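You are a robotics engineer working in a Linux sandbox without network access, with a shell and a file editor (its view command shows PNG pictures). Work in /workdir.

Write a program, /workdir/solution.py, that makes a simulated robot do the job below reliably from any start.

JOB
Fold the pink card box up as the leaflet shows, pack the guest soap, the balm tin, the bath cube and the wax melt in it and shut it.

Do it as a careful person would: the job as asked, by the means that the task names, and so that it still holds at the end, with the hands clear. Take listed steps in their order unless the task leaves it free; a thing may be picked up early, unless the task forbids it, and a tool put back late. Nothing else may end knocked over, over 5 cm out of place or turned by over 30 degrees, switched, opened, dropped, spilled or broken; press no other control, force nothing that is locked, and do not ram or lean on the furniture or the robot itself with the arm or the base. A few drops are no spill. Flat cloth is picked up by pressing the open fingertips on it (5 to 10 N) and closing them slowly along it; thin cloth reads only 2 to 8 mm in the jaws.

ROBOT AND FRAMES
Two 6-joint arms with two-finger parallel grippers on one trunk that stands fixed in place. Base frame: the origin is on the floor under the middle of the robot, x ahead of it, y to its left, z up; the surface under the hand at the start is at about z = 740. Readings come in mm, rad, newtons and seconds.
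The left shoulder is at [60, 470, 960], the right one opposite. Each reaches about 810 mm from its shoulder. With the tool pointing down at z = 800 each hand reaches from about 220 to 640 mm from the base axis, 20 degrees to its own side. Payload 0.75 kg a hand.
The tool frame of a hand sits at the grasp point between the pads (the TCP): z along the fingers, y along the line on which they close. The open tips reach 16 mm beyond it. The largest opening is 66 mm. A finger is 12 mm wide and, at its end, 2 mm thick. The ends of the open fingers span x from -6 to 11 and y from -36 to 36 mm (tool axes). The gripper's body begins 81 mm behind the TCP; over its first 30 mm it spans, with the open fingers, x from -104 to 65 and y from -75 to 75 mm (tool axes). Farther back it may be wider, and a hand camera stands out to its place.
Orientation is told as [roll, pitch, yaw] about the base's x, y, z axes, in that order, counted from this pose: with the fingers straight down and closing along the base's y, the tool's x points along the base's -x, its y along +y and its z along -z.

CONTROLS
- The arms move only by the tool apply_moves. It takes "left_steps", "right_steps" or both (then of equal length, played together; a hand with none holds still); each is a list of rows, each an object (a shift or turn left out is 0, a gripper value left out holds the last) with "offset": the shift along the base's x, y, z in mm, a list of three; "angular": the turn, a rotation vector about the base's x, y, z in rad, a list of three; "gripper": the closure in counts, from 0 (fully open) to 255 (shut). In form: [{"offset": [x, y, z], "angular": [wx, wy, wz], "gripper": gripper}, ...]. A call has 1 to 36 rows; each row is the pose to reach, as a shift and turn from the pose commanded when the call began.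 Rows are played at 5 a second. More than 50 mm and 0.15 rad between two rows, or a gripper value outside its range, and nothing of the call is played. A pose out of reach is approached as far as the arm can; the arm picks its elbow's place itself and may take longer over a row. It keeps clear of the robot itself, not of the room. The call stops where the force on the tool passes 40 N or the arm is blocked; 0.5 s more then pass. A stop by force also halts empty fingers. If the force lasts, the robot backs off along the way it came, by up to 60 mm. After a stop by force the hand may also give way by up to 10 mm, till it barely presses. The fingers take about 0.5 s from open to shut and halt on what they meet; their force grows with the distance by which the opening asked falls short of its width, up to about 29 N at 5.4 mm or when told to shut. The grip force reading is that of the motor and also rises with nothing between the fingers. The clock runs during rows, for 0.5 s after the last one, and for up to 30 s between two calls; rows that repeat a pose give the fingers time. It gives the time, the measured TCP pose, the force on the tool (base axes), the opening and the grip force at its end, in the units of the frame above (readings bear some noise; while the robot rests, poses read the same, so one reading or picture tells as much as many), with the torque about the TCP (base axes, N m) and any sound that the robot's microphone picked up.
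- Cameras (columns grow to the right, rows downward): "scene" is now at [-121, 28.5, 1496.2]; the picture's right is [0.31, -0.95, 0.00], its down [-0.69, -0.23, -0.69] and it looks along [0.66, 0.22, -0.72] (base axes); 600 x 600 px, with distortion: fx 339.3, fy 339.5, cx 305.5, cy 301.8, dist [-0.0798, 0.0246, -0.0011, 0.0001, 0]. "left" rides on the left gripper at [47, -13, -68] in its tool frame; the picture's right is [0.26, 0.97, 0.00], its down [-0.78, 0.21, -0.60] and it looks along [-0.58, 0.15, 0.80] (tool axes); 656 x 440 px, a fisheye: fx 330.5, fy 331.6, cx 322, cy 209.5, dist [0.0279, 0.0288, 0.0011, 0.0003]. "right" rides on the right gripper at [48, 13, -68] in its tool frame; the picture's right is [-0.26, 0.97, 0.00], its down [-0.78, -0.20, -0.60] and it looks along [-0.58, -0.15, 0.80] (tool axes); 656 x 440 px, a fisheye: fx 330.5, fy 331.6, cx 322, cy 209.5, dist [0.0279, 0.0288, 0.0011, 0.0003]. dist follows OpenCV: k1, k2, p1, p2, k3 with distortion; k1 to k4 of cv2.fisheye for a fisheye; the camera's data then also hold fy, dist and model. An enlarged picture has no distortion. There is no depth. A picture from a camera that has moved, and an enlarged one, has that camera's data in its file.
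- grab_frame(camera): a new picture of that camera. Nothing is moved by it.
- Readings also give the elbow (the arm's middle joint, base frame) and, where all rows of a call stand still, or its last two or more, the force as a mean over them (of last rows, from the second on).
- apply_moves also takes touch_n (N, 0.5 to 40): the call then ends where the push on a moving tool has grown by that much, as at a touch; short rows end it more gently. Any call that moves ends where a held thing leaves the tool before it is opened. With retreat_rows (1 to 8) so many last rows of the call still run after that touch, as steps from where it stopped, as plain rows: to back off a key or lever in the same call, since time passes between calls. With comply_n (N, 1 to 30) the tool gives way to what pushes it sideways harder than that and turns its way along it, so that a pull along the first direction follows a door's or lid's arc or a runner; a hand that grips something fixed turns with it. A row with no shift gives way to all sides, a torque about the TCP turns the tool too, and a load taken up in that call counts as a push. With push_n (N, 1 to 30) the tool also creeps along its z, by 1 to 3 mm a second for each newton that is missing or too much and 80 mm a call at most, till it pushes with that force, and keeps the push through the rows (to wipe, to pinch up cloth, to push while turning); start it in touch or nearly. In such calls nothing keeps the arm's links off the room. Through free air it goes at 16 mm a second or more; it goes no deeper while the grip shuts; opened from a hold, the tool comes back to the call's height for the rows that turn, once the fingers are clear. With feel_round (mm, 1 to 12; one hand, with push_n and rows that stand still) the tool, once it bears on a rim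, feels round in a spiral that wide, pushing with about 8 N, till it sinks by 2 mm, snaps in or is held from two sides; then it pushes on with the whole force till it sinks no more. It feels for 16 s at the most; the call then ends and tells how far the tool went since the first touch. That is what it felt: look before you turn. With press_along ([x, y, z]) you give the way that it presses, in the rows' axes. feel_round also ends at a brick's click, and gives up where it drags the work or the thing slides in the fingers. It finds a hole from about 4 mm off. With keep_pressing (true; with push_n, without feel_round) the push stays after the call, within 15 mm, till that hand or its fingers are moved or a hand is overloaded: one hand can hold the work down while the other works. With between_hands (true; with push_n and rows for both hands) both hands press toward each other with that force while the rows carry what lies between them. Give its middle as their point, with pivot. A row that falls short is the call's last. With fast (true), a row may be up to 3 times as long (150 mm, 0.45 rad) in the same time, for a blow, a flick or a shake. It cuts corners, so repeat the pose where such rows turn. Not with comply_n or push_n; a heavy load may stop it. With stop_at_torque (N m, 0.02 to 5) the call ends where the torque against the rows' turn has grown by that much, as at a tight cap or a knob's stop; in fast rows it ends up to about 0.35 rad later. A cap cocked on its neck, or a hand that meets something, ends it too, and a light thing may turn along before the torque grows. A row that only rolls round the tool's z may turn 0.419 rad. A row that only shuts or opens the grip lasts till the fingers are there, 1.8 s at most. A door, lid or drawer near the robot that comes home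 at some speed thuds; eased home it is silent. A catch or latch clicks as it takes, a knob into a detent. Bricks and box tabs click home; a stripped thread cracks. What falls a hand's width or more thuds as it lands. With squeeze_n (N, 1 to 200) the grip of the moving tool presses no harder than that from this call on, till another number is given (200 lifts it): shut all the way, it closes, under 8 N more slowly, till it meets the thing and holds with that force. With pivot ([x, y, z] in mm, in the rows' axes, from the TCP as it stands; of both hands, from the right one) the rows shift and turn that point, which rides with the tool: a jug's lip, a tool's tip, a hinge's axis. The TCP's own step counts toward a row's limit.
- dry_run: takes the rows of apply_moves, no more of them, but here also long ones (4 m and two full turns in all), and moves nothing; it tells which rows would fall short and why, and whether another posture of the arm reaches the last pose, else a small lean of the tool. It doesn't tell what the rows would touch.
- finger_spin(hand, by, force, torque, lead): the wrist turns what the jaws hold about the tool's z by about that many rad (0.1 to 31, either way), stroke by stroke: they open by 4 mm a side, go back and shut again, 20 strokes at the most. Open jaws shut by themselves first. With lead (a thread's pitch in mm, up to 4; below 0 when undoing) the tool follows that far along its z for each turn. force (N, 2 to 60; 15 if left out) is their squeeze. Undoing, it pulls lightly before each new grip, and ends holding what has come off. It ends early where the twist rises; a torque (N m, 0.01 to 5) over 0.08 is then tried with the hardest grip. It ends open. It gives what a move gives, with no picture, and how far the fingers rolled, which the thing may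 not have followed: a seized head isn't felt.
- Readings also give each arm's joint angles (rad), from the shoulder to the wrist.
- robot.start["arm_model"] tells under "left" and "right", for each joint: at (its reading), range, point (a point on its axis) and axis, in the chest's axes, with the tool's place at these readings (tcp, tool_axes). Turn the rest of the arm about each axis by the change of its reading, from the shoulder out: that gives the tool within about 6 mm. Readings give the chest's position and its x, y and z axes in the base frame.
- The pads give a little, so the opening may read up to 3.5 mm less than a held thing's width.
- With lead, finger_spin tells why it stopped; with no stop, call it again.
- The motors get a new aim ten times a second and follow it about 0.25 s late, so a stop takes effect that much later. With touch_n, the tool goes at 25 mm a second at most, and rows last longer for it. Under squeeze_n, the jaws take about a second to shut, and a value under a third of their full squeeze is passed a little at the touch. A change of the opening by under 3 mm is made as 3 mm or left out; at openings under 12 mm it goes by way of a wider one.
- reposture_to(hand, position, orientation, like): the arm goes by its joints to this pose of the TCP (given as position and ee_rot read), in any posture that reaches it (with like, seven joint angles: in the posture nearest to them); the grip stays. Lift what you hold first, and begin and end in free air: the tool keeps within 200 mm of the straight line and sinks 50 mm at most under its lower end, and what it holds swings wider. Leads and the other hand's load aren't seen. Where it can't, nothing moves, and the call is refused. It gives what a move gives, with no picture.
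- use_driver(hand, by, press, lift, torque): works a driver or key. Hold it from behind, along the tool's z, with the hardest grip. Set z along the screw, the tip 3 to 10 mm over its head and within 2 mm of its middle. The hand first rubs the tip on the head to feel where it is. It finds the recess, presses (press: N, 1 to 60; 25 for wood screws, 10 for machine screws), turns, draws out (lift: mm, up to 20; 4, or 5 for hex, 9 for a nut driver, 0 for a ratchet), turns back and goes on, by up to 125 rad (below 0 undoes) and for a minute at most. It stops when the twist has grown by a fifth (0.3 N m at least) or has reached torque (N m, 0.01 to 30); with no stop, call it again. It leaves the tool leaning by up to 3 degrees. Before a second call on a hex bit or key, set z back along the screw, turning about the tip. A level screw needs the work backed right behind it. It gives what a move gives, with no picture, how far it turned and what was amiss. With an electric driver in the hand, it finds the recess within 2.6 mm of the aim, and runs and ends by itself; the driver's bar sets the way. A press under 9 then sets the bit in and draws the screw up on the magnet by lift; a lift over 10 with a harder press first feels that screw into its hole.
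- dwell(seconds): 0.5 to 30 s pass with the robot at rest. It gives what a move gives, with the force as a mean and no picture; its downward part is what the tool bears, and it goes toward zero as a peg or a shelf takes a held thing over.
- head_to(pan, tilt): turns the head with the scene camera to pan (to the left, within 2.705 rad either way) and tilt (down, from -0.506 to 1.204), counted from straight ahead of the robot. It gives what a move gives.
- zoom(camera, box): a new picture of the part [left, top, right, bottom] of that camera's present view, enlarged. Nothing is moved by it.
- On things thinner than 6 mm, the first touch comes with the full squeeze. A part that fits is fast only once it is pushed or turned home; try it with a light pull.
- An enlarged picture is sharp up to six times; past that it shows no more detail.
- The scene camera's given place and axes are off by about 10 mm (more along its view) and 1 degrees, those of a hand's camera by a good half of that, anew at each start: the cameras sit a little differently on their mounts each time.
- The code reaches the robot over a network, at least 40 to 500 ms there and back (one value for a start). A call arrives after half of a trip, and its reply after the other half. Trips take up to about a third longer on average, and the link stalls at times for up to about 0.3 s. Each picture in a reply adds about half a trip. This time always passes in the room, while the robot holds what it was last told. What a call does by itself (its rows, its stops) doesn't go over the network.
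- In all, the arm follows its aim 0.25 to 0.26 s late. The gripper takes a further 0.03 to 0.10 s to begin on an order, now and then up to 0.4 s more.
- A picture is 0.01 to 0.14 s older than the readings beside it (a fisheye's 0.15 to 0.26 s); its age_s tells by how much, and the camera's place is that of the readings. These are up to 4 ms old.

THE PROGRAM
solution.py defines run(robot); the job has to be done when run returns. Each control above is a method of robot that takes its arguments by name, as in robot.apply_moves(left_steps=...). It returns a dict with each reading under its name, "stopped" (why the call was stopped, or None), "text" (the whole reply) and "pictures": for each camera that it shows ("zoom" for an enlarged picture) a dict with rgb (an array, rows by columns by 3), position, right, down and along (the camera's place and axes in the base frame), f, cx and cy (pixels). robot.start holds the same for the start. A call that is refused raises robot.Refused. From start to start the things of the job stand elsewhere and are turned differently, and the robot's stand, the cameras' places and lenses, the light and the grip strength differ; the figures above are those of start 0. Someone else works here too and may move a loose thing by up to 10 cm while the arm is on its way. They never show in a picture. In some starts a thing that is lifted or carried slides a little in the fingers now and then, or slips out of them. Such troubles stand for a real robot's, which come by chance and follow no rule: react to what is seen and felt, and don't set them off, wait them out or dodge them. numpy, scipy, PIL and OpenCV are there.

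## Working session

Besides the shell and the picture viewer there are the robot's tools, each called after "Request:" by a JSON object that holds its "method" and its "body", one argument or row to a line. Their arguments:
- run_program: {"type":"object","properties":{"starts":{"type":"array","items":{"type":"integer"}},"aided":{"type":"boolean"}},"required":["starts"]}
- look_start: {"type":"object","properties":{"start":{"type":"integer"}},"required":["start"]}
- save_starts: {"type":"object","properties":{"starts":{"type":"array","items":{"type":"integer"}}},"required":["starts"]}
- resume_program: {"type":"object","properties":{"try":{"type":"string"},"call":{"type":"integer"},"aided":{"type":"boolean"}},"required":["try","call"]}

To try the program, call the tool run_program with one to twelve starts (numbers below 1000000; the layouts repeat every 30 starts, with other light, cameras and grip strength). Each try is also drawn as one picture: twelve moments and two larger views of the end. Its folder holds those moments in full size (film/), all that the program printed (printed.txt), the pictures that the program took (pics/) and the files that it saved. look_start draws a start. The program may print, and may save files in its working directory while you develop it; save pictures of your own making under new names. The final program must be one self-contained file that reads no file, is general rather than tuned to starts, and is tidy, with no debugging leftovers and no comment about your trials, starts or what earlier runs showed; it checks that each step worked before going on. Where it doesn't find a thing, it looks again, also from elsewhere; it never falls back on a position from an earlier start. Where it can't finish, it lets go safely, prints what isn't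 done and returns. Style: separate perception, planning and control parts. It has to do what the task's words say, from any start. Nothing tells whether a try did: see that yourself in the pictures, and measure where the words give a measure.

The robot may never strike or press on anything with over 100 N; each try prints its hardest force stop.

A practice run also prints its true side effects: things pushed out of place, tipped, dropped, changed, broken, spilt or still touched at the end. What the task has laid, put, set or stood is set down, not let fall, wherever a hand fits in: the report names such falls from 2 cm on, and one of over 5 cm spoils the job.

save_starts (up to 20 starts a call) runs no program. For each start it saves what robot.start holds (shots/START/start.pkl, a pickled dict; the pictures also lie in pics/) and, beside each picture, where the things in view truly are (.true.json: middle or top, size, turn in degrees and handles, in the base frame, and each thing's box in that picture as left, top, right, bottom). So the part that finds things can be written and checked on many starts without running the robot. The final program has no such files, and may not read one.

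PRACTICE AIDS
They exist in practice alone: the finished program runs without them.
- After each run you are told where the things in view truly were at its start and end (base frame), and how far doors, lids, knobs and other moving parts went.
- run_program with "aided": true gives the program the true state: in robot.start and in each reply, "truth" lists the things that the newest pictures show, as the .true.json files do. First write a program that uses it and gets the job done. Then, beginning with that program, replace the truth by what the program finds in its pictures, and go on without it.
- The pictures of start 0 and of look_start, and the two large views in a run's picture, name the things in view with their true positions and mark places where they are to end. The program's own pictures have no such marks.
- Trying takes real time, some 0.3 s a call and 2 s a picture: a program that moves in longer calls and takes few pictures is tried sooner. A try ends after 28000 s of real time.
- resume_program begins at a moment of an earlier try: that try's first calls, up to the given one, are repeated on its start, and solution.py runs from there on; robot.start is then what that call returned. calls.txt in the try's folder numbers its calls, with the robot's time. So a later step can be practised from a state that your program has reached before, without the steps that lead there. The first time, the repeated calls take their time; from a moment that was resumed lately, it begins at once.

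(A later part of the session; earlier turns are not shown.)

```bash
cd /workdir && cat job.py
```

```text
from vision import *
from plan import *
from core import Motion
'## Control: moves on the carton'
class Hands:
    """Moves that most steps of the job are made of."""
    def __init__(s,robot):
        s.motion=Motion(robot); s.move=s.motion.move; s.arms=s.motion.arms; s.plan=Planner(s.arms); s.eyes=Eyes(robot,s.arms)
        s.carton=Carton((420,-60),0); s.holding={}; s.weight=0
    def look(s,expected=None):
        """Finds the carton anew; the creases that are named have just been moved to about these angles."""
        expected=expected or {}; spans={name:sorted((angle,s.carton.angles[name])) for name,angle in expected.items()}
        s.carton=s.eyes.track(s.carton.bent(expected),{name:(low-15,high+20) for name,(low,high) in spans.items()})
        return s.carton
    def inspect(s,hand,expected):
        """Looks at the crease that is named first, again with the hand out of the way if that hides it."""
        s.look(expected)
        if s.eyes.tracker.doubt[next(iter(expected))]>6: s.park(hand); s.look(expected)
    def travel(s,**goals):
        """Through free air, over the top of the carton, to these poses."""
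        for hand in goals: s.holding.pop(hand,None)
        lifts={hand:s.plan.route(hand,goal,s.carton,goals.get(OTHER[hand]) or s.arms[OTHER[hand]].goal()) for hand,goal in goals.items()}
        rising={hand:[shifted(s.arms[hand].goal(),lifts[hand][0]*UP)] for hand in goals if lifts[hand][0]}
        sinking={hand:[goal] for hand,goal in goals.items() if lifts[hand][1]}
        if rising: s.move(**rising,step=45)
        s.motion.go(**{hand:shifted(goal,lifts[hand][1]*UP) for hand,goal in goals.items()})
        if sinking: s.move(**sinking)
    def park(s,*hands):
        away=[hand for hand in hands if np.linalg.norm(s.arms[hand].goal()[0]-PARKED[hand][0])>40]
        if away: s.travel(**{hand:(*PARKED[hand],s.arms[hand].opening) for hand in away})
    def hold_floor(s,hand,places,force,avoid=(),headroom=70,slip=10):
        """The fingertips keep the base down till the hand is moved again."""
        if s.holding.get(hand)==places: return
        before=s.carton; spots=before.at('base',[(*place,0) for place in places])
        pose=s.plan.press(hand,spots,force,[before.raised_parts(),*avoid],headroom)
        s.travel(**{hand:shifted(pose,25*UP)}); s.move(**{hand:[pose,pose]},force={hand:[0*UP,-force*UP]},step=12)
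        s.holding[hand]=places; s.weight=force
        if not s.look().is_near(before,slip,5): raise Setback('the carton has moved')
    def work(s,hand,path,loads,step):
        """A stroke whose sideways push is taken up by the hand that holds the base."""
        holder=OTHER[hand]; reactions=[-s.weight*UP-load*[0.6,0.6,0] for load in loads]
        s.move(**{hand:path,holder:[s.arms[holder].goal()]},force={hand:loads,holder:reactions},step=step)
    def make_sure_of_grip(s,hand,thickness=5):
        """Jaws halt at their first touch, so they are shut again till only card is between them."""
        arm=s.arms[hand]; pose=arm.goal()
        for _ in range(3):
            if arm.width>thickness: s.move(**{hand:[opened(pose,arm.width+3),pose]},wait=1)
        log('    grip',hand,arm.width,'lag %.1f'%arm.lag())
        if not 1<arm.width<thickness+4: raise Setback('the jaws missed the card')
    def pinch(s,hand,ready,shut=None,thickness=5):
        """The jaws come to the ready pose along their fingers, and shut there or on the way to another pose."""
        closing=[between(ready,shut,t) for t in shares(5)] if shut else [opened(ready,0)]
        s.travel(**{hand:backed(ready,45)}); s.move(**{hand:[ready,ready,*closing]},step=15,wait=2)
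        s.make_sure_of_grip(hand,thickness)
    def let_go(s,hand):
        pose=opened(s.arms[hand].goal(),s.arms[hand].width+20); s.holding.pop(hand,None)
        s.move(**{hand:[pose,pose,backed(pose,45)]},step=20,squeeze_n=200)
    def carry(s,goal,step,force=None,**poses):
        """The carton goes along with the hands."""
        stops=[s.carton.toward(goal,t) for t in shares(4)]
        s.move(**{hand:[carried(pose,s.carton,stop) for stop in stops] for hand,pose in poses.items()},step=step,force=force,wait=1)
        s.carton=stops[-1]
    def seesaw(s):
        """The right hand presses the raised lid down, which lifts the rest; gives its poses on the way back."""
        carton=s.carton; spot=on_panel('lid',122); low=s.plan.press('right',[carton.bent({'lid':0,'back wall':0}).at('lid',spot)],5)
        high=touching(carton.at('lid',spot)+HALF_CARD*UP,low[1])
        s.travel(right=shifted(high,15*UP)); s.move(right=[high,low],step=8,wait=1)
        if s.look({'base':9,'lid':11,'back wall':-2}).angles['base']<4: raise Setback('the blank did not rise')
        return [between(low,shifted(high,10*UP),t) for t in shares(8)]
    def take_edge(s,hand,fork,lowering):
        """The jaws close on the lifted edge while the other hand lowers the blank."""
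        path=fork.approach(s.carton); s.carton=s.carton.tilted(0); shut=fork.pose(fork.bent(s.carton,fork.start))
        s.travel(**{hand:path[0]}); s.move(**{hand:path[1:]},step=12)
        s.move(**{hand:[between(path[-1],shut,t) for t in shares(len(lowering))],OTHER[hand]:lowering},wait=1)
        s.make_sure_of_grip(hand)
    def get_clear(s):
        """Both hands let go of the card, back off and leave the view free."""
        for hand in HANDS:
            for action in (s.park,) if hand in s.holding else (s.let_go,s.park):
                with suppress(Setback): action(hand)
'## The job, step by step'
class Unfinished(Exception):
    """A step could not be done."""
class Job(Hands):
    station,leeway,shapes=None,55,()
    def achieve(s,what,step,measure,wanted,least,tries=3):
        """Repeats a step till the measure is as wanted; the job cannot go on with less than the least."""
        for _ in range(tries):
            if measure()>=wanted: return
            try: step(); s.leeway=55
            except Setback as setback:
                log('  !! SETBACK',setback)
                if isinstance(setback,OutOfReach): s.plan.shun_latest()
                s.start_afresh(); s.leeway=20
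        if measure()<least: raise Unfinished(what)
    def start_afresh(s):
        s.get_clear()
        try:
            if s.eyes.room: s.carton=s.eyes.track(s.carton.tilted(0),{name:(-60,100) for name in PANELS if name not in s.eyes.fixed},s.shapes)
        except Setback: raise Unfinished('finding the carton again') from None
    def bend(s,names,step,wanted,least,tries=3):
        s.achieve('folding the '+' and '.join(names),partial(s.at_station,step),lambda:sum(s.carton.angles_of(names)),wanted,least,tries)
    def off_station(s):
        goal=s.station[0]
        return np.linalg.norm(s.carton.place-goal.place)+3*abs(wrap(s.carton.yaw-goal.yaw))
    def bring_to(s,goal,mover):
        s.station=goal,mover
        s.achieve('moving the carton into reach',partial(mover,goal),lambda:-s.off_station(),-15,-35,tries=6)
    def at_station(s,step):
        """A carton that has been pushed away is brought back first, with less leeway after a setback."""
        if s.off_station()>s.leeway: s.bring_to(*s.station)
        step()
    def survey(s):
        """Finds the blank and the room, and learns the errors of the arms and cameras from the blank's outline."""
        s.park(*HANDS); s.carton,rough_room=s.eyes.first_look(); s.plan.obstacles=rough_room.obstacles; sightings=[]
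        for hand in HANDS:
            seen=[]
            for pose in s.plan.tour(hand,s.carton):
                if len(seen)<6: s.travel(**{hand:pose}); seen+=s.eyes.sight(hand,s.carton)
            s.park(hand); sightings+=seen
        s.carton=s.eyes.settle(sightings,s.carton); s.plan.obstacles=s.eyes.room.obstacles
    def slide_blank(s,goal):
        """Two fingertips drag the blank, as far apart as it still lies flat."""
        blank=s.carton; goal,poses=s.plan.slide(blank,goal,s.eyes.room.edge)
        s.travel(**{hand:shifted(pose,25*UP) for hand,pose in poses.items()})
        s.move(**{hand:[pose,pose] for hand,pose in poses.items()},force=dict.fromkeys(HANDS,[0*UP,-13*UP]),step=12)
        s.carry(goal,10,{hand:6.5*unit(carried(pose,blank,goal)[0]-pose[0])-13*UP for hand,pose in poses.items()},**poses)
        s.move(**{hand:[shifted(s.arms[hand].goal(),40*UP)] for hand in HANDS}); s.look()
    def raise_lid(s):
        """A lid that stands off the table is the handle by which the rest of the blank is lifted."""
        if 'right' in s.holding: s.park('right')
        s.hold_floor('left',[(-10,-112),(-10,-100),(-10,-92)],20)
        rest=s.carton.angles['lid']; (beside,touch,*lift),loads=s.plan.scoop(s.carton); inward=s.carton.axes[:,1]
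        s.travel(right=shifted(beside,20*UP)); s.move(right=[beside],force={'right':loads[0]},step=8)
        s.move(right=[touch],force={'right':loads[1]},step=4); s.move(right=lift,force={'right':loads[2:]},step=45,wait=2)
        s.move(right=lift[-2:3:-1],force={'right':loads[2]},step=25); s.move(right=[shifted(lift[4],-30*inward)])
        s.look({'lid':min(rest+13,24),'back wall':s.carton.angles['back wall']})
    def lift_front(s):
        if s.carton.angles['lid']<24: s.raise_lid()
        s.park('left')
        return s.seesaw()
    def turn_side(s,hand,fork):
        s.move(**{hand:fork.arc(s.carton,fork.start,108)},step=15,wait=1); s.move(**{hand:fork.arc(s.carton,108,56)},step=20)
        s.look({fork.name:56,'lid':20,'base':0}); s.carton=s.carton.tilted(0)
    def raise_sides(s):
        """The left hand folds the far side and lifts the blank by it, so that the right hand gets under the near one."""
        raised=s.carton.bent({'far side':56}).tilted(22)
        if s.carton.angles['far side']<35:
            lowering=s.lift_front(); far=s.plan.fork('left',s.carton,'far side',[60],(45,52,58),108,[raised])
            s.take_edge('left',far,lowering); s.park('right'); s.turn_side('left',far)
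        else:
            far=s.plan.fork('left',s.carton,'far side',[60],[56],56,[raised]); s.pinch('left',far.pose(s.carton,40))
        level=s.carton.bent({'far side':56})
        s.move(left=[far.pose(level.tilted(22*t)) for t in shares(3)],step=20,wait=1)
        s.carton=level.tilted(s.look({'base':22,'lid':20}).angles['base']); near=s.plan.fork('right',s.carton,'near side',(25,45),(45,52,58),108)
        s.take_edge('right',near,[far.pose(level.tilted(22-22*t)) for t in shares(8)])
        s.let_go('left'); s.park('left'); s.turn_side('right',near); s.let_go('right'); s.look({'near side':53})
    def hold_for_sides(s):
        s.hold_floor('right',[(0,-55),(0,-45)],21,[s.carton.at('base',box_points((-150,150),(0,100),(100,200)))])
    def press_side(s,name):
        s.hold_for_sides(); path,loads=s.plan.side(s.carton,name)
        s.travel(left=path[0]); s.work('left',path[1:],loads,12); s.motion.insist('left',path[-1],loads[-1],28)
        back=path[-2:len(path)//3:-1]; s.work('left',back+[shifted(back[-1],45*UP)],[0*UP],20)
        s.inspect('left',{name:90,**{ear:-38 for ear in PANELS if PANELS[ear][0]==name}})
    def swing_ear(s,hand,name,last):
        path,loads=s.plan.ear(hand,s.carton,name,last); s.pinch(hand,opened(path[0],30))
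        s.move(**{hand:path[1:-5]},force={hand:loads[1:-5]},step=15,stop_at_torque=0.9); s.move(**{hand:path[-5:]},step=15)
        s.let_go(hand); s.inspect(hand,{name:0.52*last})
    def fold_front_ear(s,name):
        s.hold_for_sides(); s.swing_ear('left',name,150)
    def hold_for_front(s):
        s.hold_floor('right',[(0,-45),(0,-56)],25,[s.carton.at('base',box_points((-100,100),(-25,100),(95,300)))],slip=20)
    def crease_front(s):
        """Breaks the creases of the front, the wall top's most of all, so that the tabs will sink into their slots."""
        states=through(FRONT_CREASING,12); flat=sum(s.carton.angles_of(FRONT))<30
        if not flat: s.park(*HANDS)
        lowering=s.lift_front() if flat else [s.arms['right'].goal()]*8
        fork=s.plan.fork('left',s.carton,'inner wall',[0],[52],100,[s.carton.tilted(0).bent_to(FRONT,key) for key in FRONT_CREASING[1:-1]])
        s.take_edge('left',fork,lowering); s.carton=s.carton.bent_to(FRONT,states[0]).bent({'lid':18,'back wall':0})
        s.hold_for_front(); fork.measure_depth(s.carton,s.arms['left'].goal())
        loads=[s.carton.axes@[0,-back,-down] for *_,back,down in states]
        s.move(left=[fork.pose(s.carton.bent_to(FRONT,state)) for state in states],force={'left':loads},step=15,wait=1)
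        s.let_go('left'); s.look_at_front(20)
    def look_at_front(s,front_wall):
        """The inner wall is seen nearly edge-on, but its crease has not been broken yet."""
        straight={'inner wall':6}; s.carton=s.carton.bent(straight)
        s.carton=s.look({'front wall':front_wall,'wall top':48}).bent(straight)
    def stand_front(s):
        """A front that lies too flat for the fingertips to get under it is creased again first."""
        if s.carton.angles['front wall']<12: s.crease_front()
        s.hold_for_front(); path,loads=s.plan.stand(s.carton)
        s.travel(left=backed(path[0],35)); s.work('left',path+path[-1:],loads+loads[-1:],12); spy(s)
        back=path[len(path)//3]; s.work('left',[back,backed(back,35)],[0*UP],20); s.look_at_front(46)
    def clicks(s): return s.motion.heard.count('click')
    def roll_front(s):
        """Rolls the inner wall over the ears and closes the jaws on the double wall; gives the pose of that grip."""
        s.hold_for_front(); (ready,*path),loads=s.plan.roll(s.carton); arm=s.arms['left']; holder=[s.arms['right'].goal()]
        s.travel(left=ready)
        for stage,weight in enumerate([18]*7+[14,10]):
            part=slice(2*stage,2*stage+2)
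            s.motion.persist(left=path[part],right=holder,force={'left':loads[part],'right':-weight*UP},step=12)
            if stage==4:
                s.look(dict(zip(FRONT,(90,62,max(s.carton.angles['inner wall'],33)))))
                if sum(s.carton.angles_of(FRONT))<162: raise Setback('the finger slipped off the inner wall')
        for _ in range(4):
            s.motion.persist(left=[opened(path[-1],arm.width+3),opened(path[-1],0)],force={'left':loads[-1]},wait=2)
            if arm.width<10.5: break
        log('    width',arm.width); spy(s)
        if not 6.5<arm.width<15: raise Setback('the inner wall did not roll in')
        return shifted(path[-1],1.5*s.carton.axes[:,1],0)
    def take_front(s,goal):
        """The left hand takes the double wall, in a way that lets it carry the box to the goal."""
        pose=s.plan.wall_grip(s.carton,goal); s.pinch('left',opened(pose,40),thickness=11)
        return pose
    def press_wall_home(s,pose):
        """Till the tabs click: a light grip lets the inner wall slide down, and a firm one that rocks draws it down."""
        move=s.motion.persist; leaning_out,leaning_in=rocking(s.carton,pose)
        for _ in range(4):
            if s.clicks(): break
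            move(left=[pose],force={'left':-8*UP},wait=1,squeeze_n=9); move(left=[shifted(pose,-3*UP)],force={'left':-20*UP},wait=3)
            log('    width',s.arms['left'].width,s.motion.heard); spy(s)
            if s.clicks(): break
            move(left=[opened(pose,14),opened(leaning_out,14),opened(leaning_out,14),leaning_out],wait=3,squeeze_n=200)
            move(left=[between(leaning_out,leaning_in,0.5),leaning_in],force={'left':-10*UP},wait=2); spy(s)
        s.move(left=[opened(pose,40),opened(pose,40),shifted(pose,60*UP,40)],squeeze_n=200)
    def lock_front(s):
        rolled=sum(s.carton.angles_of(FRONT))>235
        if rolled: s.park('right')
        s.press_wall_home(s.take_front(s.carton) if rolled else s.roll_front())
        s.carton=s.carton.bent_to(CORNERS,[90]*4)
        if sum(s.look(LOCKED).angles_of(FRONT))>235: s.carton=s.carton.bent(LOCKED)
    def close_front(s):
        s.motion.heard=''; s.achieve('locking the front wall',partial(s.at_station,s.lock_front),s.clicks,1,1,tries=6)
        s.carton=s.carton.bent(LOCKED).bent_to(CORNERS,[90]*4); s.eyes.fixed|={*FRONT,*CORNERS}
    def move_box(s,goal):
        """The left hand takes the box by its front wall and sets it at the goal."""
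        s.park('right'); s.take_front(goal)
        s.carry(goal,20,left=s.arms['left'].goal()); s.let_go('left'); s.look()
    def fold_back_ear(s,name):
        """The other hand keeps the back wall down."""
        hand,aside=('left',1) if 'near' in name else ('right',-1); s.park(*HANDS)
        swept=[hand_points(pose) for pose in s.plan.ear(hand,s.carton,name,162)[0]]
        s.hold_floor(OTHER[hand],[(aside*across,-122) for across in (20,35,50)],22,swept,headroom=0); s.swing_ear(hand,name,162)
    def hold_for_back(s):
        s.hold_floor('left',[(0,-45),(0,-35)],20,[s.carton.bent_to(BACK,(75,17)).surface(['lid'])])
    def raise_back(s,with_flap):
        s.hold_for_back(); (ready,shut,*path),loads=s.plan.pull(s.carton,with_flap)
        s.travel(right=shifted(ready,-45*s.carton.frame('flap')[0][:,1])); s.move(right=[ready],step=15)
        s.move(right=[between(ready,shut,t) for t in shares(6)],wait=1); s.make_sure_of_grip('right')
        s.move(right=path,force={'right':loads},step=25); s.let_go('right')
        s.look(dict(zip(BACK,(28,22,55 if with_flap else s.carton.angles['flap']))))
    def fold_wing(s,name,whole):
        if s.carton.angles[name]<35 and sum(s.carton.angles_of(BACK[:2]))<35: s.raise_back(False)
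        s.hold_for_back(); (ready,shut,*path),loads=s.plan.wing(s.carton,name,whole); s.pinch('right',ready,shut)
        peak=np.linalg.norm(loads,axis=1).argmax()+1
        for part in (slice(peak),slice(peak,None)): s.move(right=path[part],force={'right':loads[part]},step=15,wait=2)
        s.let_go('right')
        s.inspect('right',{name:88,'back wall':3,'lid':6} if whole else {name:56,'lid':s.carton.angles['lid']})
    def lid_readiness(s):
        """The lid has to stand off the table and the flap has to stay folded, else no finger can tuck it in."""
        back,lid,flap=s.carton.angles_of(BACK)
        return min(back+lid+5,flap-5)
    def packed(s):
        """The treats that lie on the floor of the box."""
        return [name for name,(foot,_) in s.eyes.treats.items() if (np.abs(s.carton.local('base',foot)[:2])<(80,62)).all()]
    def transfer(s,name):
        arm=s.arms['left']; treats=s.eyes.treats; pick,put=s.plan.transfer(s.carton,name,treats)
        s.travel(left=shifted(pick,45*UP)); foot=treats[name][0]
        if not s.eyes.spot_treats([name],foot,40,least=0.6) or np.linalg.norm(treats[name][0]-foot)>8: raise Setback(f'the {name} has moved')
        pick=shifted(pick,treats[name][0]-foot)
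        s.move(left=[shifted(pick,30*UP),pick],step=14); s.move(left=[opened(pick,0)],wait=4,squeeze_n=16); log('    held',name,arm.width)
        if arm.width<14: raise Setback(f'the jaws missed the {name}')
        put=opened(put,arm.width+11)
        s.move(left=[shifted(pick,75*UP,0)],step=35); s.motion.go(left=shifted(put,75*UP,0))
        s.move(left=[shifted(put,12*UP,0)],step=25); s.move(left=[shifted(put,-UP,0)],step=5); log('    put',arm.width,arm.lag())
        s.move(left=[put,put,put,shifted(put,70*UP)],squeeze_n=200)
        treats[name]=s.carton.at('base',[*SLOTS[name],HALF_CARD]),s.carton.yaw
    def find_treats(s):
        """With the scene camera, and with the left hand's for those that are hidden from it."""
        s.park(*HANDS); s.eyes.find_treats(s.look())
        for share in (0,1,0.5):
            missing=[name for name in TREATS if name not in s.eyes.treats]; place=s.carton.centre+share*(s.eyes.room.tray-s.carton.centre)
            if missing: s.travel(left=s.plan.overlook(place,s.carton)); s.eyes.spot_treats(missing,place,150)
    def pack(s):
        """Treats that have come to lie in another one's slot are set right first."""
        s.find_treats(); inside=s.packed(); outside=[name for name in s.eyes.treats if name not in inside]
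        for name in inside:
            place=s.carton.local('base',s.eyes.treats[name][0])[:2]
            if any(np.linalg.norm(place-SLOTS[other])<50 for other in outside): s.transfer(name)
        for name in outside: s.transfer(name)
        s.find_treats()
    def shut(s):
        """The right hand swings the lid over and then backs the box, while the left hand tucks the flap in."""
        s.eyes.fixed|=set(PANELS)-set(BACK); s.shapes=[SHUT,*SPRUNG_OPEN]
        carton=s.carton; ahead=carton.axes[:,1]; holding,way=s.plan.tuck(carton); (first,*path),loads=s.plan.swing(carton)
        s.travel(left=shifted(holding,25*UP),right=backed(first,115)); s.move(left=[holding],right=[backed(first,50)],step=15)
        s.move(left=[holding],right=[first],force={'left':-18*UP},step=20)
        s.move(left=[holding],right=path,force={'left':[-18*UP-(load@ahead)*ahead for load in loads],'right':loads},step=15)
        carton=s.look({'back wall':88,'lid':65,'flap':55}); (touch,*tuck),(weight,*loads)=tuck_stroke(carton,*way); out=shifted(holding,50*ahead+8*UP)
        s.move(left=[out,shifted(out,15*ahead+75*UP),shifted(touch,25*UP)],right=path[-1:],force={'right':ahead-5*UP},step=25)
        s.move(left=[touch],force={'left':weight},step=9)
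        behind=pushing(carton.bent({'back wall':88}),'back wall',on_panel('back wall',38),path[-1][1])
        s.move(right=[shifted(path[-1],10*UP-10*ahead),shifted(behind,45*UP-25*ahead),shifted(behind,-15*ahead),behind],step=20)
        folded=np.argmin(loads@ahead)+1; backing=np.outer(np.maximum(4,-(loads@ahead)),ahead)
        s.move(left=tuck[:folded],right=[behind],force={'left':loads[:folded],'right':backing[:folded]},step=2,wait=2); spy(s)
        log('    lag %.1f'%s.arms['left'].lag())
        if s.arms['left'].lag()>8.5: raise Setback('the finger slipped off the flap')
        s.move(left=tuck[folded:],right=[behind],force={'left':loads[folded:],'right':backing[folded:]},step=4,wait=2); spy(s)
        s.move(right=[shifted(behind,20*UP-30*ahead)],step=15); s.move(left=[shifted(tuck[-1],60*UP)],step=15)
        s.carton=carton.bent(SHUT); s.park(*HANDS); s.carton=s.eyes.track(s.carton,dict.fromkeys(BACK[:2],(15,110)),s.shapes)
    def steps(s):
        yield lambda:s.achieve('finding the blank',s.survey,lambda:bool(s.eyes.room),True,True)
        yield lambda:s.bring_to(front_station(s.eyes.room),s.slide_blank)
        yield lambda:s.bend(['lid'],s.raise_lid,20,16,tries=7)
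        yield lambda:s.bend(['near side'],s.raise_sides,40,30,tries=4)
        for end in ('near','far'): yield lambda:s.bend([end+' side'],partial(s.press_side,end+' side'),82,78)
        for end in ('near','far'): yield lambda:s.bend([end+' front ear'],partial(s.fold_front_ear,end+' front ear'),66,55)
        yield lambda:s.bend(FRONT,s.crease_front,45,35,tries=4)
        yield lambda:s.bend(FRONT[:1],s.stand_front,36,25)
        yield s.close_front
        yield lambda:s.bring_to(back_station(s.eyes.room),s.move_box)
        for end in ('near','far'): yield lambda:s.bend([end+' back ear'],partial(s.fold_back_ear,end+' back ear'),77,70)
        yield lambda:s.park('right')
        yield lambda:s.bend(BACK[:2],partial(s.raise_back,False),40,35)
        yield lambda:s.bend(['far wing'],partial(s.fold_wing,'far wing',False),42,35)
        for end in ('near','far'): yield lambda:s.bend([end+' wing'],partial(s.fold_wing,end+' wing',True),83,78)
        yield lambda:s.achieve('folding the flap',partial(s.at_station,partial(s.raise_back,True)),s.lid_readiness,40,32)
        yield lambda:s.achieve('packing the treats',partial(s.at_station,s.pack),lambda:len(s.packed()),4,4,tries=7)
        yield lambda:s.bend(BACK[:2],s.shut,173,170)
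def run(robot):
    job=Job(robot)
    try:
        for step in job.steps(): step()
    except (Unfinished,Setback,robot.Refused) as trouble:
        job.get_clear(); print(f'Not done: {trouble}, and all that comes after it.')
def spy(s): pass
```

```bash
cd /workdir && cat core.py; cat geo.py
```

```text
from geo import *
'## Control: the arms, their errors and their softness'
JOINTS=[0,1,3,4,5,6]
CHEST=np.array([0,0,960.])
WORK_MIDDLE=np.array([400.,0,800])
'# For each joint: how far friction makes it trail (rad), its sag under load (rad per N m) and its stiffness (N m per rad).'
TRAIL=np.array([4,10.6,7.6,1.2,1.4,4.8])*1e-3
SAG=np.array([0,2.6,2.7,15,11,0])*1e-3
STIFFNESS=np.array([250,265,227,60,120,20.])
class Chain:
    """The kinematics of an arm as its joints read."""
    def __init__(s,model):
        s.at=np.array(model['at'])[JOINTS]; s.limits=np.array(model['range'])[JOINTS]
        s.points=np.array(model['point'])[JOINTS]+CHEST; s.axes=np.array([unit(axis) for axis in np.array(model['axis'])[JOINTS]])
        s.tcp=np.array(model['tcp'])+CHEST; U,_,V=np.linalg.svd(np.array(model['tool_axes']).T); s.tool_axes=U@V
        tcp,_,points,axes=s.forward(np.zeros(6)); s.sign=np.sign(axes.sum(1)); s.shoulder=points[1]
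        upper=points[2]-points[1]; s.upper=np.linalg.norm(upper); s.crook=np.arctan2(upper[0],upper[2])
        s.fore=np.linalg.norm(points[4]-points[2]); s.hand=np.linalg.norm(tcp-points[4])
    def forward(s,q):
        """The tool's position and axes, and each joint's point and axis."""
        R=np.eye(3); shift=np.zeros(3); points=np.empty((6,3)); axes=np.empty((6,3))
        for i in range(6):
            points[i]=R@s.points[i]+shift; axes[i]=R@s.axes[i]
            R=R@turn(s.axes[i]*(q[i]-s.at[i])); shift=points[i]-R@s.points[i]
        return R@s.tcp+shift,R@s.tool_axes,points,axes
    def inverse(s,position,R):
        """Joint angles with the elbow up and the wrist bent down."""
        wrist=position-s.hand*R[:,2]-s.shoulder
        bend=np.arccos(np.clip((wrist@wrist-s.upper**2-s.fore**2)/(2*s.upper*s.fore),-1,1))
        rise=np.arctan2(np.hypot(*wrist[:2]),wrist[2])-np.arctan2(s.fore*np.sin(bend),s.upper+s.fore*np.cos(bend))
        waist=np.arctan2(wrist[1],wrist[0]); M=turn([0,-rise-bend,0])@turn([0,0,-waist])@R
        return s.sign*[waist,rise-s.crook,bend+s.crook,np.arctan2(M[1,2],M[0,2]),np.arccos(np.clip(M[2,2],-1,1)),np.arctan2(M[2,1],-M[2,0])]
    def room(s,q):
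        """How far the joints are from a limit, a straight wrist or a stretched elbow."""
        return min(q[4]-0.15,q[2]-s.crook-0.15,*(s.limits[:,1]-q),*(q-s.limits[:,0]))
    def levers(s,q):
        """Each joint's torque for each newton at the fingertips."""
        position,R,points,axes=s.forward(q)
        return np.cross(axes,position+TIP*R[:,2]-points)*1e-3
    def weight(s,q):
        """Each joint's torque from the weight of the links."""
        _,R,points,axes=s.forward(q); upper,fore=points[2]-points[1],points[4]-points[2]
        links=[(1,0.8,points[1]+0.69*upper),(2,0.32,points[2]+0.35*fore),(3,0.41,points[2]+0.84*fore),(5,0.715,points[4]+R@[-10,0,96])]
        return np.array([-9.81e-3*sum(mass*cross(axes[i],middle-points[i])[2] for last,mass,middle in links if last>=i) for i in range(6)])
    def command(s,q,force,heading=0):
        """The pose to command so that the joints, heading this way, come to q and the fingertips push with this force."""
        return s.forward(q+TRAIL*heading-SAG*s.weight(q)+s.levers(q)@force/STIFFNESS)[:2]
class Arm:
    """One arm, aimed at true poses.

    Its errors are those of the six joints, of the camera's mount and of its base, with turns in hundredths of a rad."""
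    def __init__(s,name,start):
        s.name=name; s.chain=Chain(start['arm_model'][name]); s.errors=np.zeros(18); s.update(start)
        s.aim=s.q; s.heading=np.zeros(6); s.lessons=0; s.opening=OPEN; s.sent=(s.read[0]+8*UP,DOWNWARD)
    def update(s,reply):
        roll,pitch,yaw=reply[s.name+'_ee_rot']
        s.read=np.array(reply[s.name+'_position']),turn([0,0,yaw])@turn([0,pitch,0])@turn([roll,0,0])@DOWNWARD
        s.width=reply[s.name+'_width']; rounded=np.array(reply[s.name+'_joint angles'])[JOINTS]; q=s.chain.inverse(*s.read)
        s.q=q if np.abs(q-rounded).max()<0.01 else rounded
    def true_pose(s,q,errors=None):
        errors=s.errors if errors is None else errors
        position,R=s.chain.forward(q+errors[:6]/100)[:2]; base=turn(errors[12:15]/100)
        return base@(position-WORK_MIDDLE)+WORK_MIDDLE+errors[15:],base@R
    def goal(s): return (*s.true_pose(s.aim),s.opening)
    def lag(s): return np.linalg.norm(s.true_pose(s.q)[0]-s.goal()[0])
    def joints_for(s,pose):
        base=turn(s.errors[12:15]/100).T
        return s.chain.inverse(base@(pose[0]-s.errors[15:]-WORK_MIDDLE)+WORK_MIDDLE,base@pose[1])-s.errors[:6]/100
    def room_at(s,pose): return s.chain.room(s.joints_for(pose))
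    def camera(s,picture,q,errors=None):
        """The true axes and position of the camera that took this picture."""
        errors=s.errors if errors is None else errors
        read_position,read_R=s.chain.forward(q)[:2]; position,R=s.true_pose(q,errors)
        axes=read_R.T@np.array([picture[key] for key in ('right','down','along')]).T
        return R@turn(errors[6:9]/100)@axes,position+R@(read_R.T@(picture['position']-read_position)+errors[9:12])
    def command_for(s,q,force):
        s.heading=np.clip(s.heading+(q-s.aim)/0.002,-1,1); s.aim=q
        return s.chain.command(q,force,s.heading)
    def force_to_close_in(s):
        """The added force at the fingertips that would take up the present lag."""
        levers=s.chain.levers(s.aim)
        return np.linalg.solve(levers.T@(levers/STIFFNESS[:,None]),levers.T@(s.aim-s.q))
    def learn(s):
        """In free air, what is left of the lag is a bias of the commands."""
        wanted,reached=s.chain.forward(s.aim),s.chain.forward(s.q); s.lessons+=1; gain=max(1/s.lessons,0.15)
        s.sent=s.sent[0]+gain*(reached[0]-wanted[0]),turn(gain*turn_vector(reached[1]@wanted[1].T))@s.sent[1]
    def start_over(s,where_read):
        s.aim=s.q; s.lessons=0; s.sent=s.read if where_read else s.command_for(s.q,np.zeros(3))
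def rows_between(first,last,shift,angle):
    turned=np.linalg.norm(turn_vector(last[1]@first[1].T))
    return max(1,int(np.ceil(max(np.linalg.norm(last[0]-first[0])/shift,turned/angle))))
class Motion:
    """Moves both arms; a move that is stopped or out of reach raises a Setback."""
    def __init__(s,robot):
        s.robot=robot; s.arms={hand:Arm(hand,robot.start) for hand in HANDS}; s.heard=''
    def joints(s,hand,pose):
        q=s.arms[hand].joints_for(pose)
        if s.arms[hand].chain.room(q)<-0.04: raise Setback(f'the {hand} hand cannot reach')
        return q
    def go(s,**goals):
        """Through free air, straight in the joints."""
        ways={hand:s.joints(hand,goal)-s.arms[hand].aim for hand,goal in goals.items()}
        rows=int(max(np.abs(way/[.08,.08,.1,.14,.14,.14]).max() for way in ways.values()))+2
        s.play({hand:[(s.arms[hand].aim+way*t,goals[hand][2],np.zeros(3)) for t in [*shares(rows),1]] for hand,way in ways.items()})
        for hand in goals: s.arms[hand].learn()
    def move(s,step=30,wait=0,force=None,**options):
        """Along straight lines through each hand's poses, with one force for a hand or one for each pose."""
        paths={hand:options.pop(hand) for hand in HANDS if hand in options}
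        tracks={hand:[] for hand in paths}; last={hand:s.arms[hand].goal() for hand in paths}
        for i in range(max(map(len,paths.values()))):
            poses={hand:path[min(i,len(path)-1)] for hand,path in paths.items()}
            rows=max(rows_between(last[hand],poses[hand],step,0.12) for hand in paths)
            for hand in paths:
                loads=np.reshape((force or {}).get(hand,np.zeros(3)),(-1,3)); before,load=loads[np.clip([i-1,i],0,len(loads)-1)]
                for t in shares(rows):
                    pose=between(last[hand],poses[hand],t); tracks[hand].append((s.joints(hand,pose),pose[2],before+(load-before)*t))
            last=poses
        s.play({hand:track+track[-1:]*wait for hand,track in tracks.items()},**options)
    def persist(s,**move):
        """A move that is taken up again, straight toward its end, if it is stopped."""
        for _ in range(4):
            try: return s.move(**move)
            except Setback:
                move={**move,**{hand:move[hand][-1:] for hand in HANDS if hand in move}}
                move['force']={hand:np.reshape(loads,(-1,3))[-1] for hand,loads in move.get('force',{}).items()}
        s.move(**move)
    def insist(s,hand,pose,load,most):
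        """Pushes toward the pose, as much harder as the arm lags."""
        for _ in range(2):
            load=load+0.7*s.arms[hand].force_to_close_in(); load=load*min(1,most/np.linalg.norm(load))
            s.move(**{hand:[pose]},force={hand:load})
    def play(s,tracks,**options):
        """Sends tracks of joint angles, opening and force as rows."""
        rows={hand:[] for hand in tracks}; last={hand:(*s.arms[hand].sent,s.arms[hand].opening) for hand in tracks}
        for states in zip(*tracks.values()):
            poses={hand:(*s.arms[hand].command_for(q,force),opening) for hand,(q,opening,force) in zip(tracks,states)}
            count=max(rows_between(last[hand],poses[hand],49,0.148) for hand in tracks)
            for hand in tracks: rows[hand]+=[between(last[hand],poses[hand],t) for t in shares(count)]
            last=poses
        while any(rows.values()):
            steps={}
            for hand in tracks:
                arm=s.arms[hand]; batch,rows[hand]=rows[hand][:36],rows[hand][36:]
                steps[hand+'_steps']=[{'offset':(position-arm.sent[0]).tolist(),'angular':turn_vector(R@arm.sent[1].T).tolist(),'gripper':int(round(255*(1-opening/OPEN)))} for position,R,opening in batch]
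                arm.sent,arm.opening=batch[-1][:2],batch[-1][2]
            reply=s.robot.apply_moves(**steps,**options); s.heard+=''.join(line for line in reply['text'].split('\n') if line.startswith('heard'))
            for arm in s.arms.values(): arm.update(reply)
            short='out of reach' in reply['text']
            if short or reply['stopped']:
                for hand in tracks if short else HANDS: s.arms[hand].start_over(where_read=not short)
                raise OutOfReach('a pose was out of reach') if short else Setback(reply['stopped'])
from collections import Counter
from contextlib import suppress
from functools import partial
from itertools import product
import cv2
import numpy as np
from scipy.ndimage import gaussian_filter1d,map_coordinates
from scipy.optimize import least_squares
from scipy.spatial import cKDTree
'## Geometry: mm, N and, except for joints and rotation vectors, degrees'
'# A pose of a hand is (position, axes, opening).'
UP=np.array([0.,0.,1.])
DOWNWARD=np.diag([-1.,1.,-1.])
HANDS=('left','right')
OTHER={'left':'right','right':'left'}
OPEN=66.
TIP=16.
TABLE=740.
class Setback(Exception):
    """A step did not go as planned."""
class OutOfReach(Setback):
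    """The robot would not take a pose."""
def sin(degrees): return np.sin(np.radians(degrees))
def cos(degrees): return np.cos(np.radians(degrees))
def tan(degrees): return np.tan(np.radians(degrees))
def wrap(degrees): return (degrees+180)%360-180
def unit(vector): return np.asarray(vector,float)/np.linalg.norm(vector)
def cross(a,b): return np.array([a[1]*b[2]-a[2]*b[1],a[2]*b[0]-a[0]*b[2],a[0]*b[1]-a[1]*b[0]])
def turn(vector): return cv2.Rodrigues(np.asarray(vector,float))[0]
def spin(degrees,axis=UP): return turn(np.radians(degrees)*np.asarray(axis))
def turn_vector(R):
    vector=0.5*np.array([R[2,1]-R[1,2],R[0,2]-R[2,0],R[1,0]-R[0,1]]); sine=np.linalg.norm(vector)
    angle=np.arctan2(sine,0.5*(np.trace(R)-1))
    if angle>3: return cv2.Rodrigues(R)[0].ravel()
    return vector*(angle/sine) if sine>1e-12 else vector
def tool(pointing,closing):
    """Tool axes from the way the fingers point and, roughly, the line on which they close."""
    z=unit(pointing); y=unit(closing-z*np.dot(closing,z))
    return np.array([cross(y,z),y,z]).T
def shifted(pose,by,opening=None): return pose[0]+by,pose[1],pose[2] if opening is None else opening
def opened(pose,opening): return pose[0],pose[1],min(opening,OPEN)
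def backed(pose,distance,opening=None): return shifted(pose,-distance*pose[1][:,2],opening)
def between(first,last,share):
    return first[0]+(last[0]-first[0])*share,turn(turn_vector(last[1]@first[1].T)*share)@first[1],first[2]+(last[2]-first[2])*share
def shares(count): return np.arange(1,count+1)/count
def through(keys,step):
    """States on the way from the first key through the others, at most a step apart."""
    keys=np.array(keys,float)
    return [a+(b-a)*t for a,b in zip(keys,keys[1:]) for t in shares(int(np.abs(b-a).max()/step)+1)]
def sweep(first,last,step=12): return np.linspace(first,last,int(abs(last-first)/step)+2)
def rectangle(length,width): return np.array([(1,1),(-1,1),(-1,-1),(1,-1)])*(length/2,width/2)
def box_points(x,y,z,gap=14):
    grid=np.stack(np.meshgrid(*[sweep(*span,gap) for span in (x,y,z)],indexing='ij'),-1)
    shell=np.ones(grid.shape[:3],bool); shell[1:-1,1:-1,1:-1]=False
    return grid[shell]
_log=None
def log(*a):
    global _log
    if _log is None: _log=open('log.txt','w'); np.set_printoptions(suppress=True,precision=1,linewidth=200)
    print(*a,file=_log,flush=True)
```

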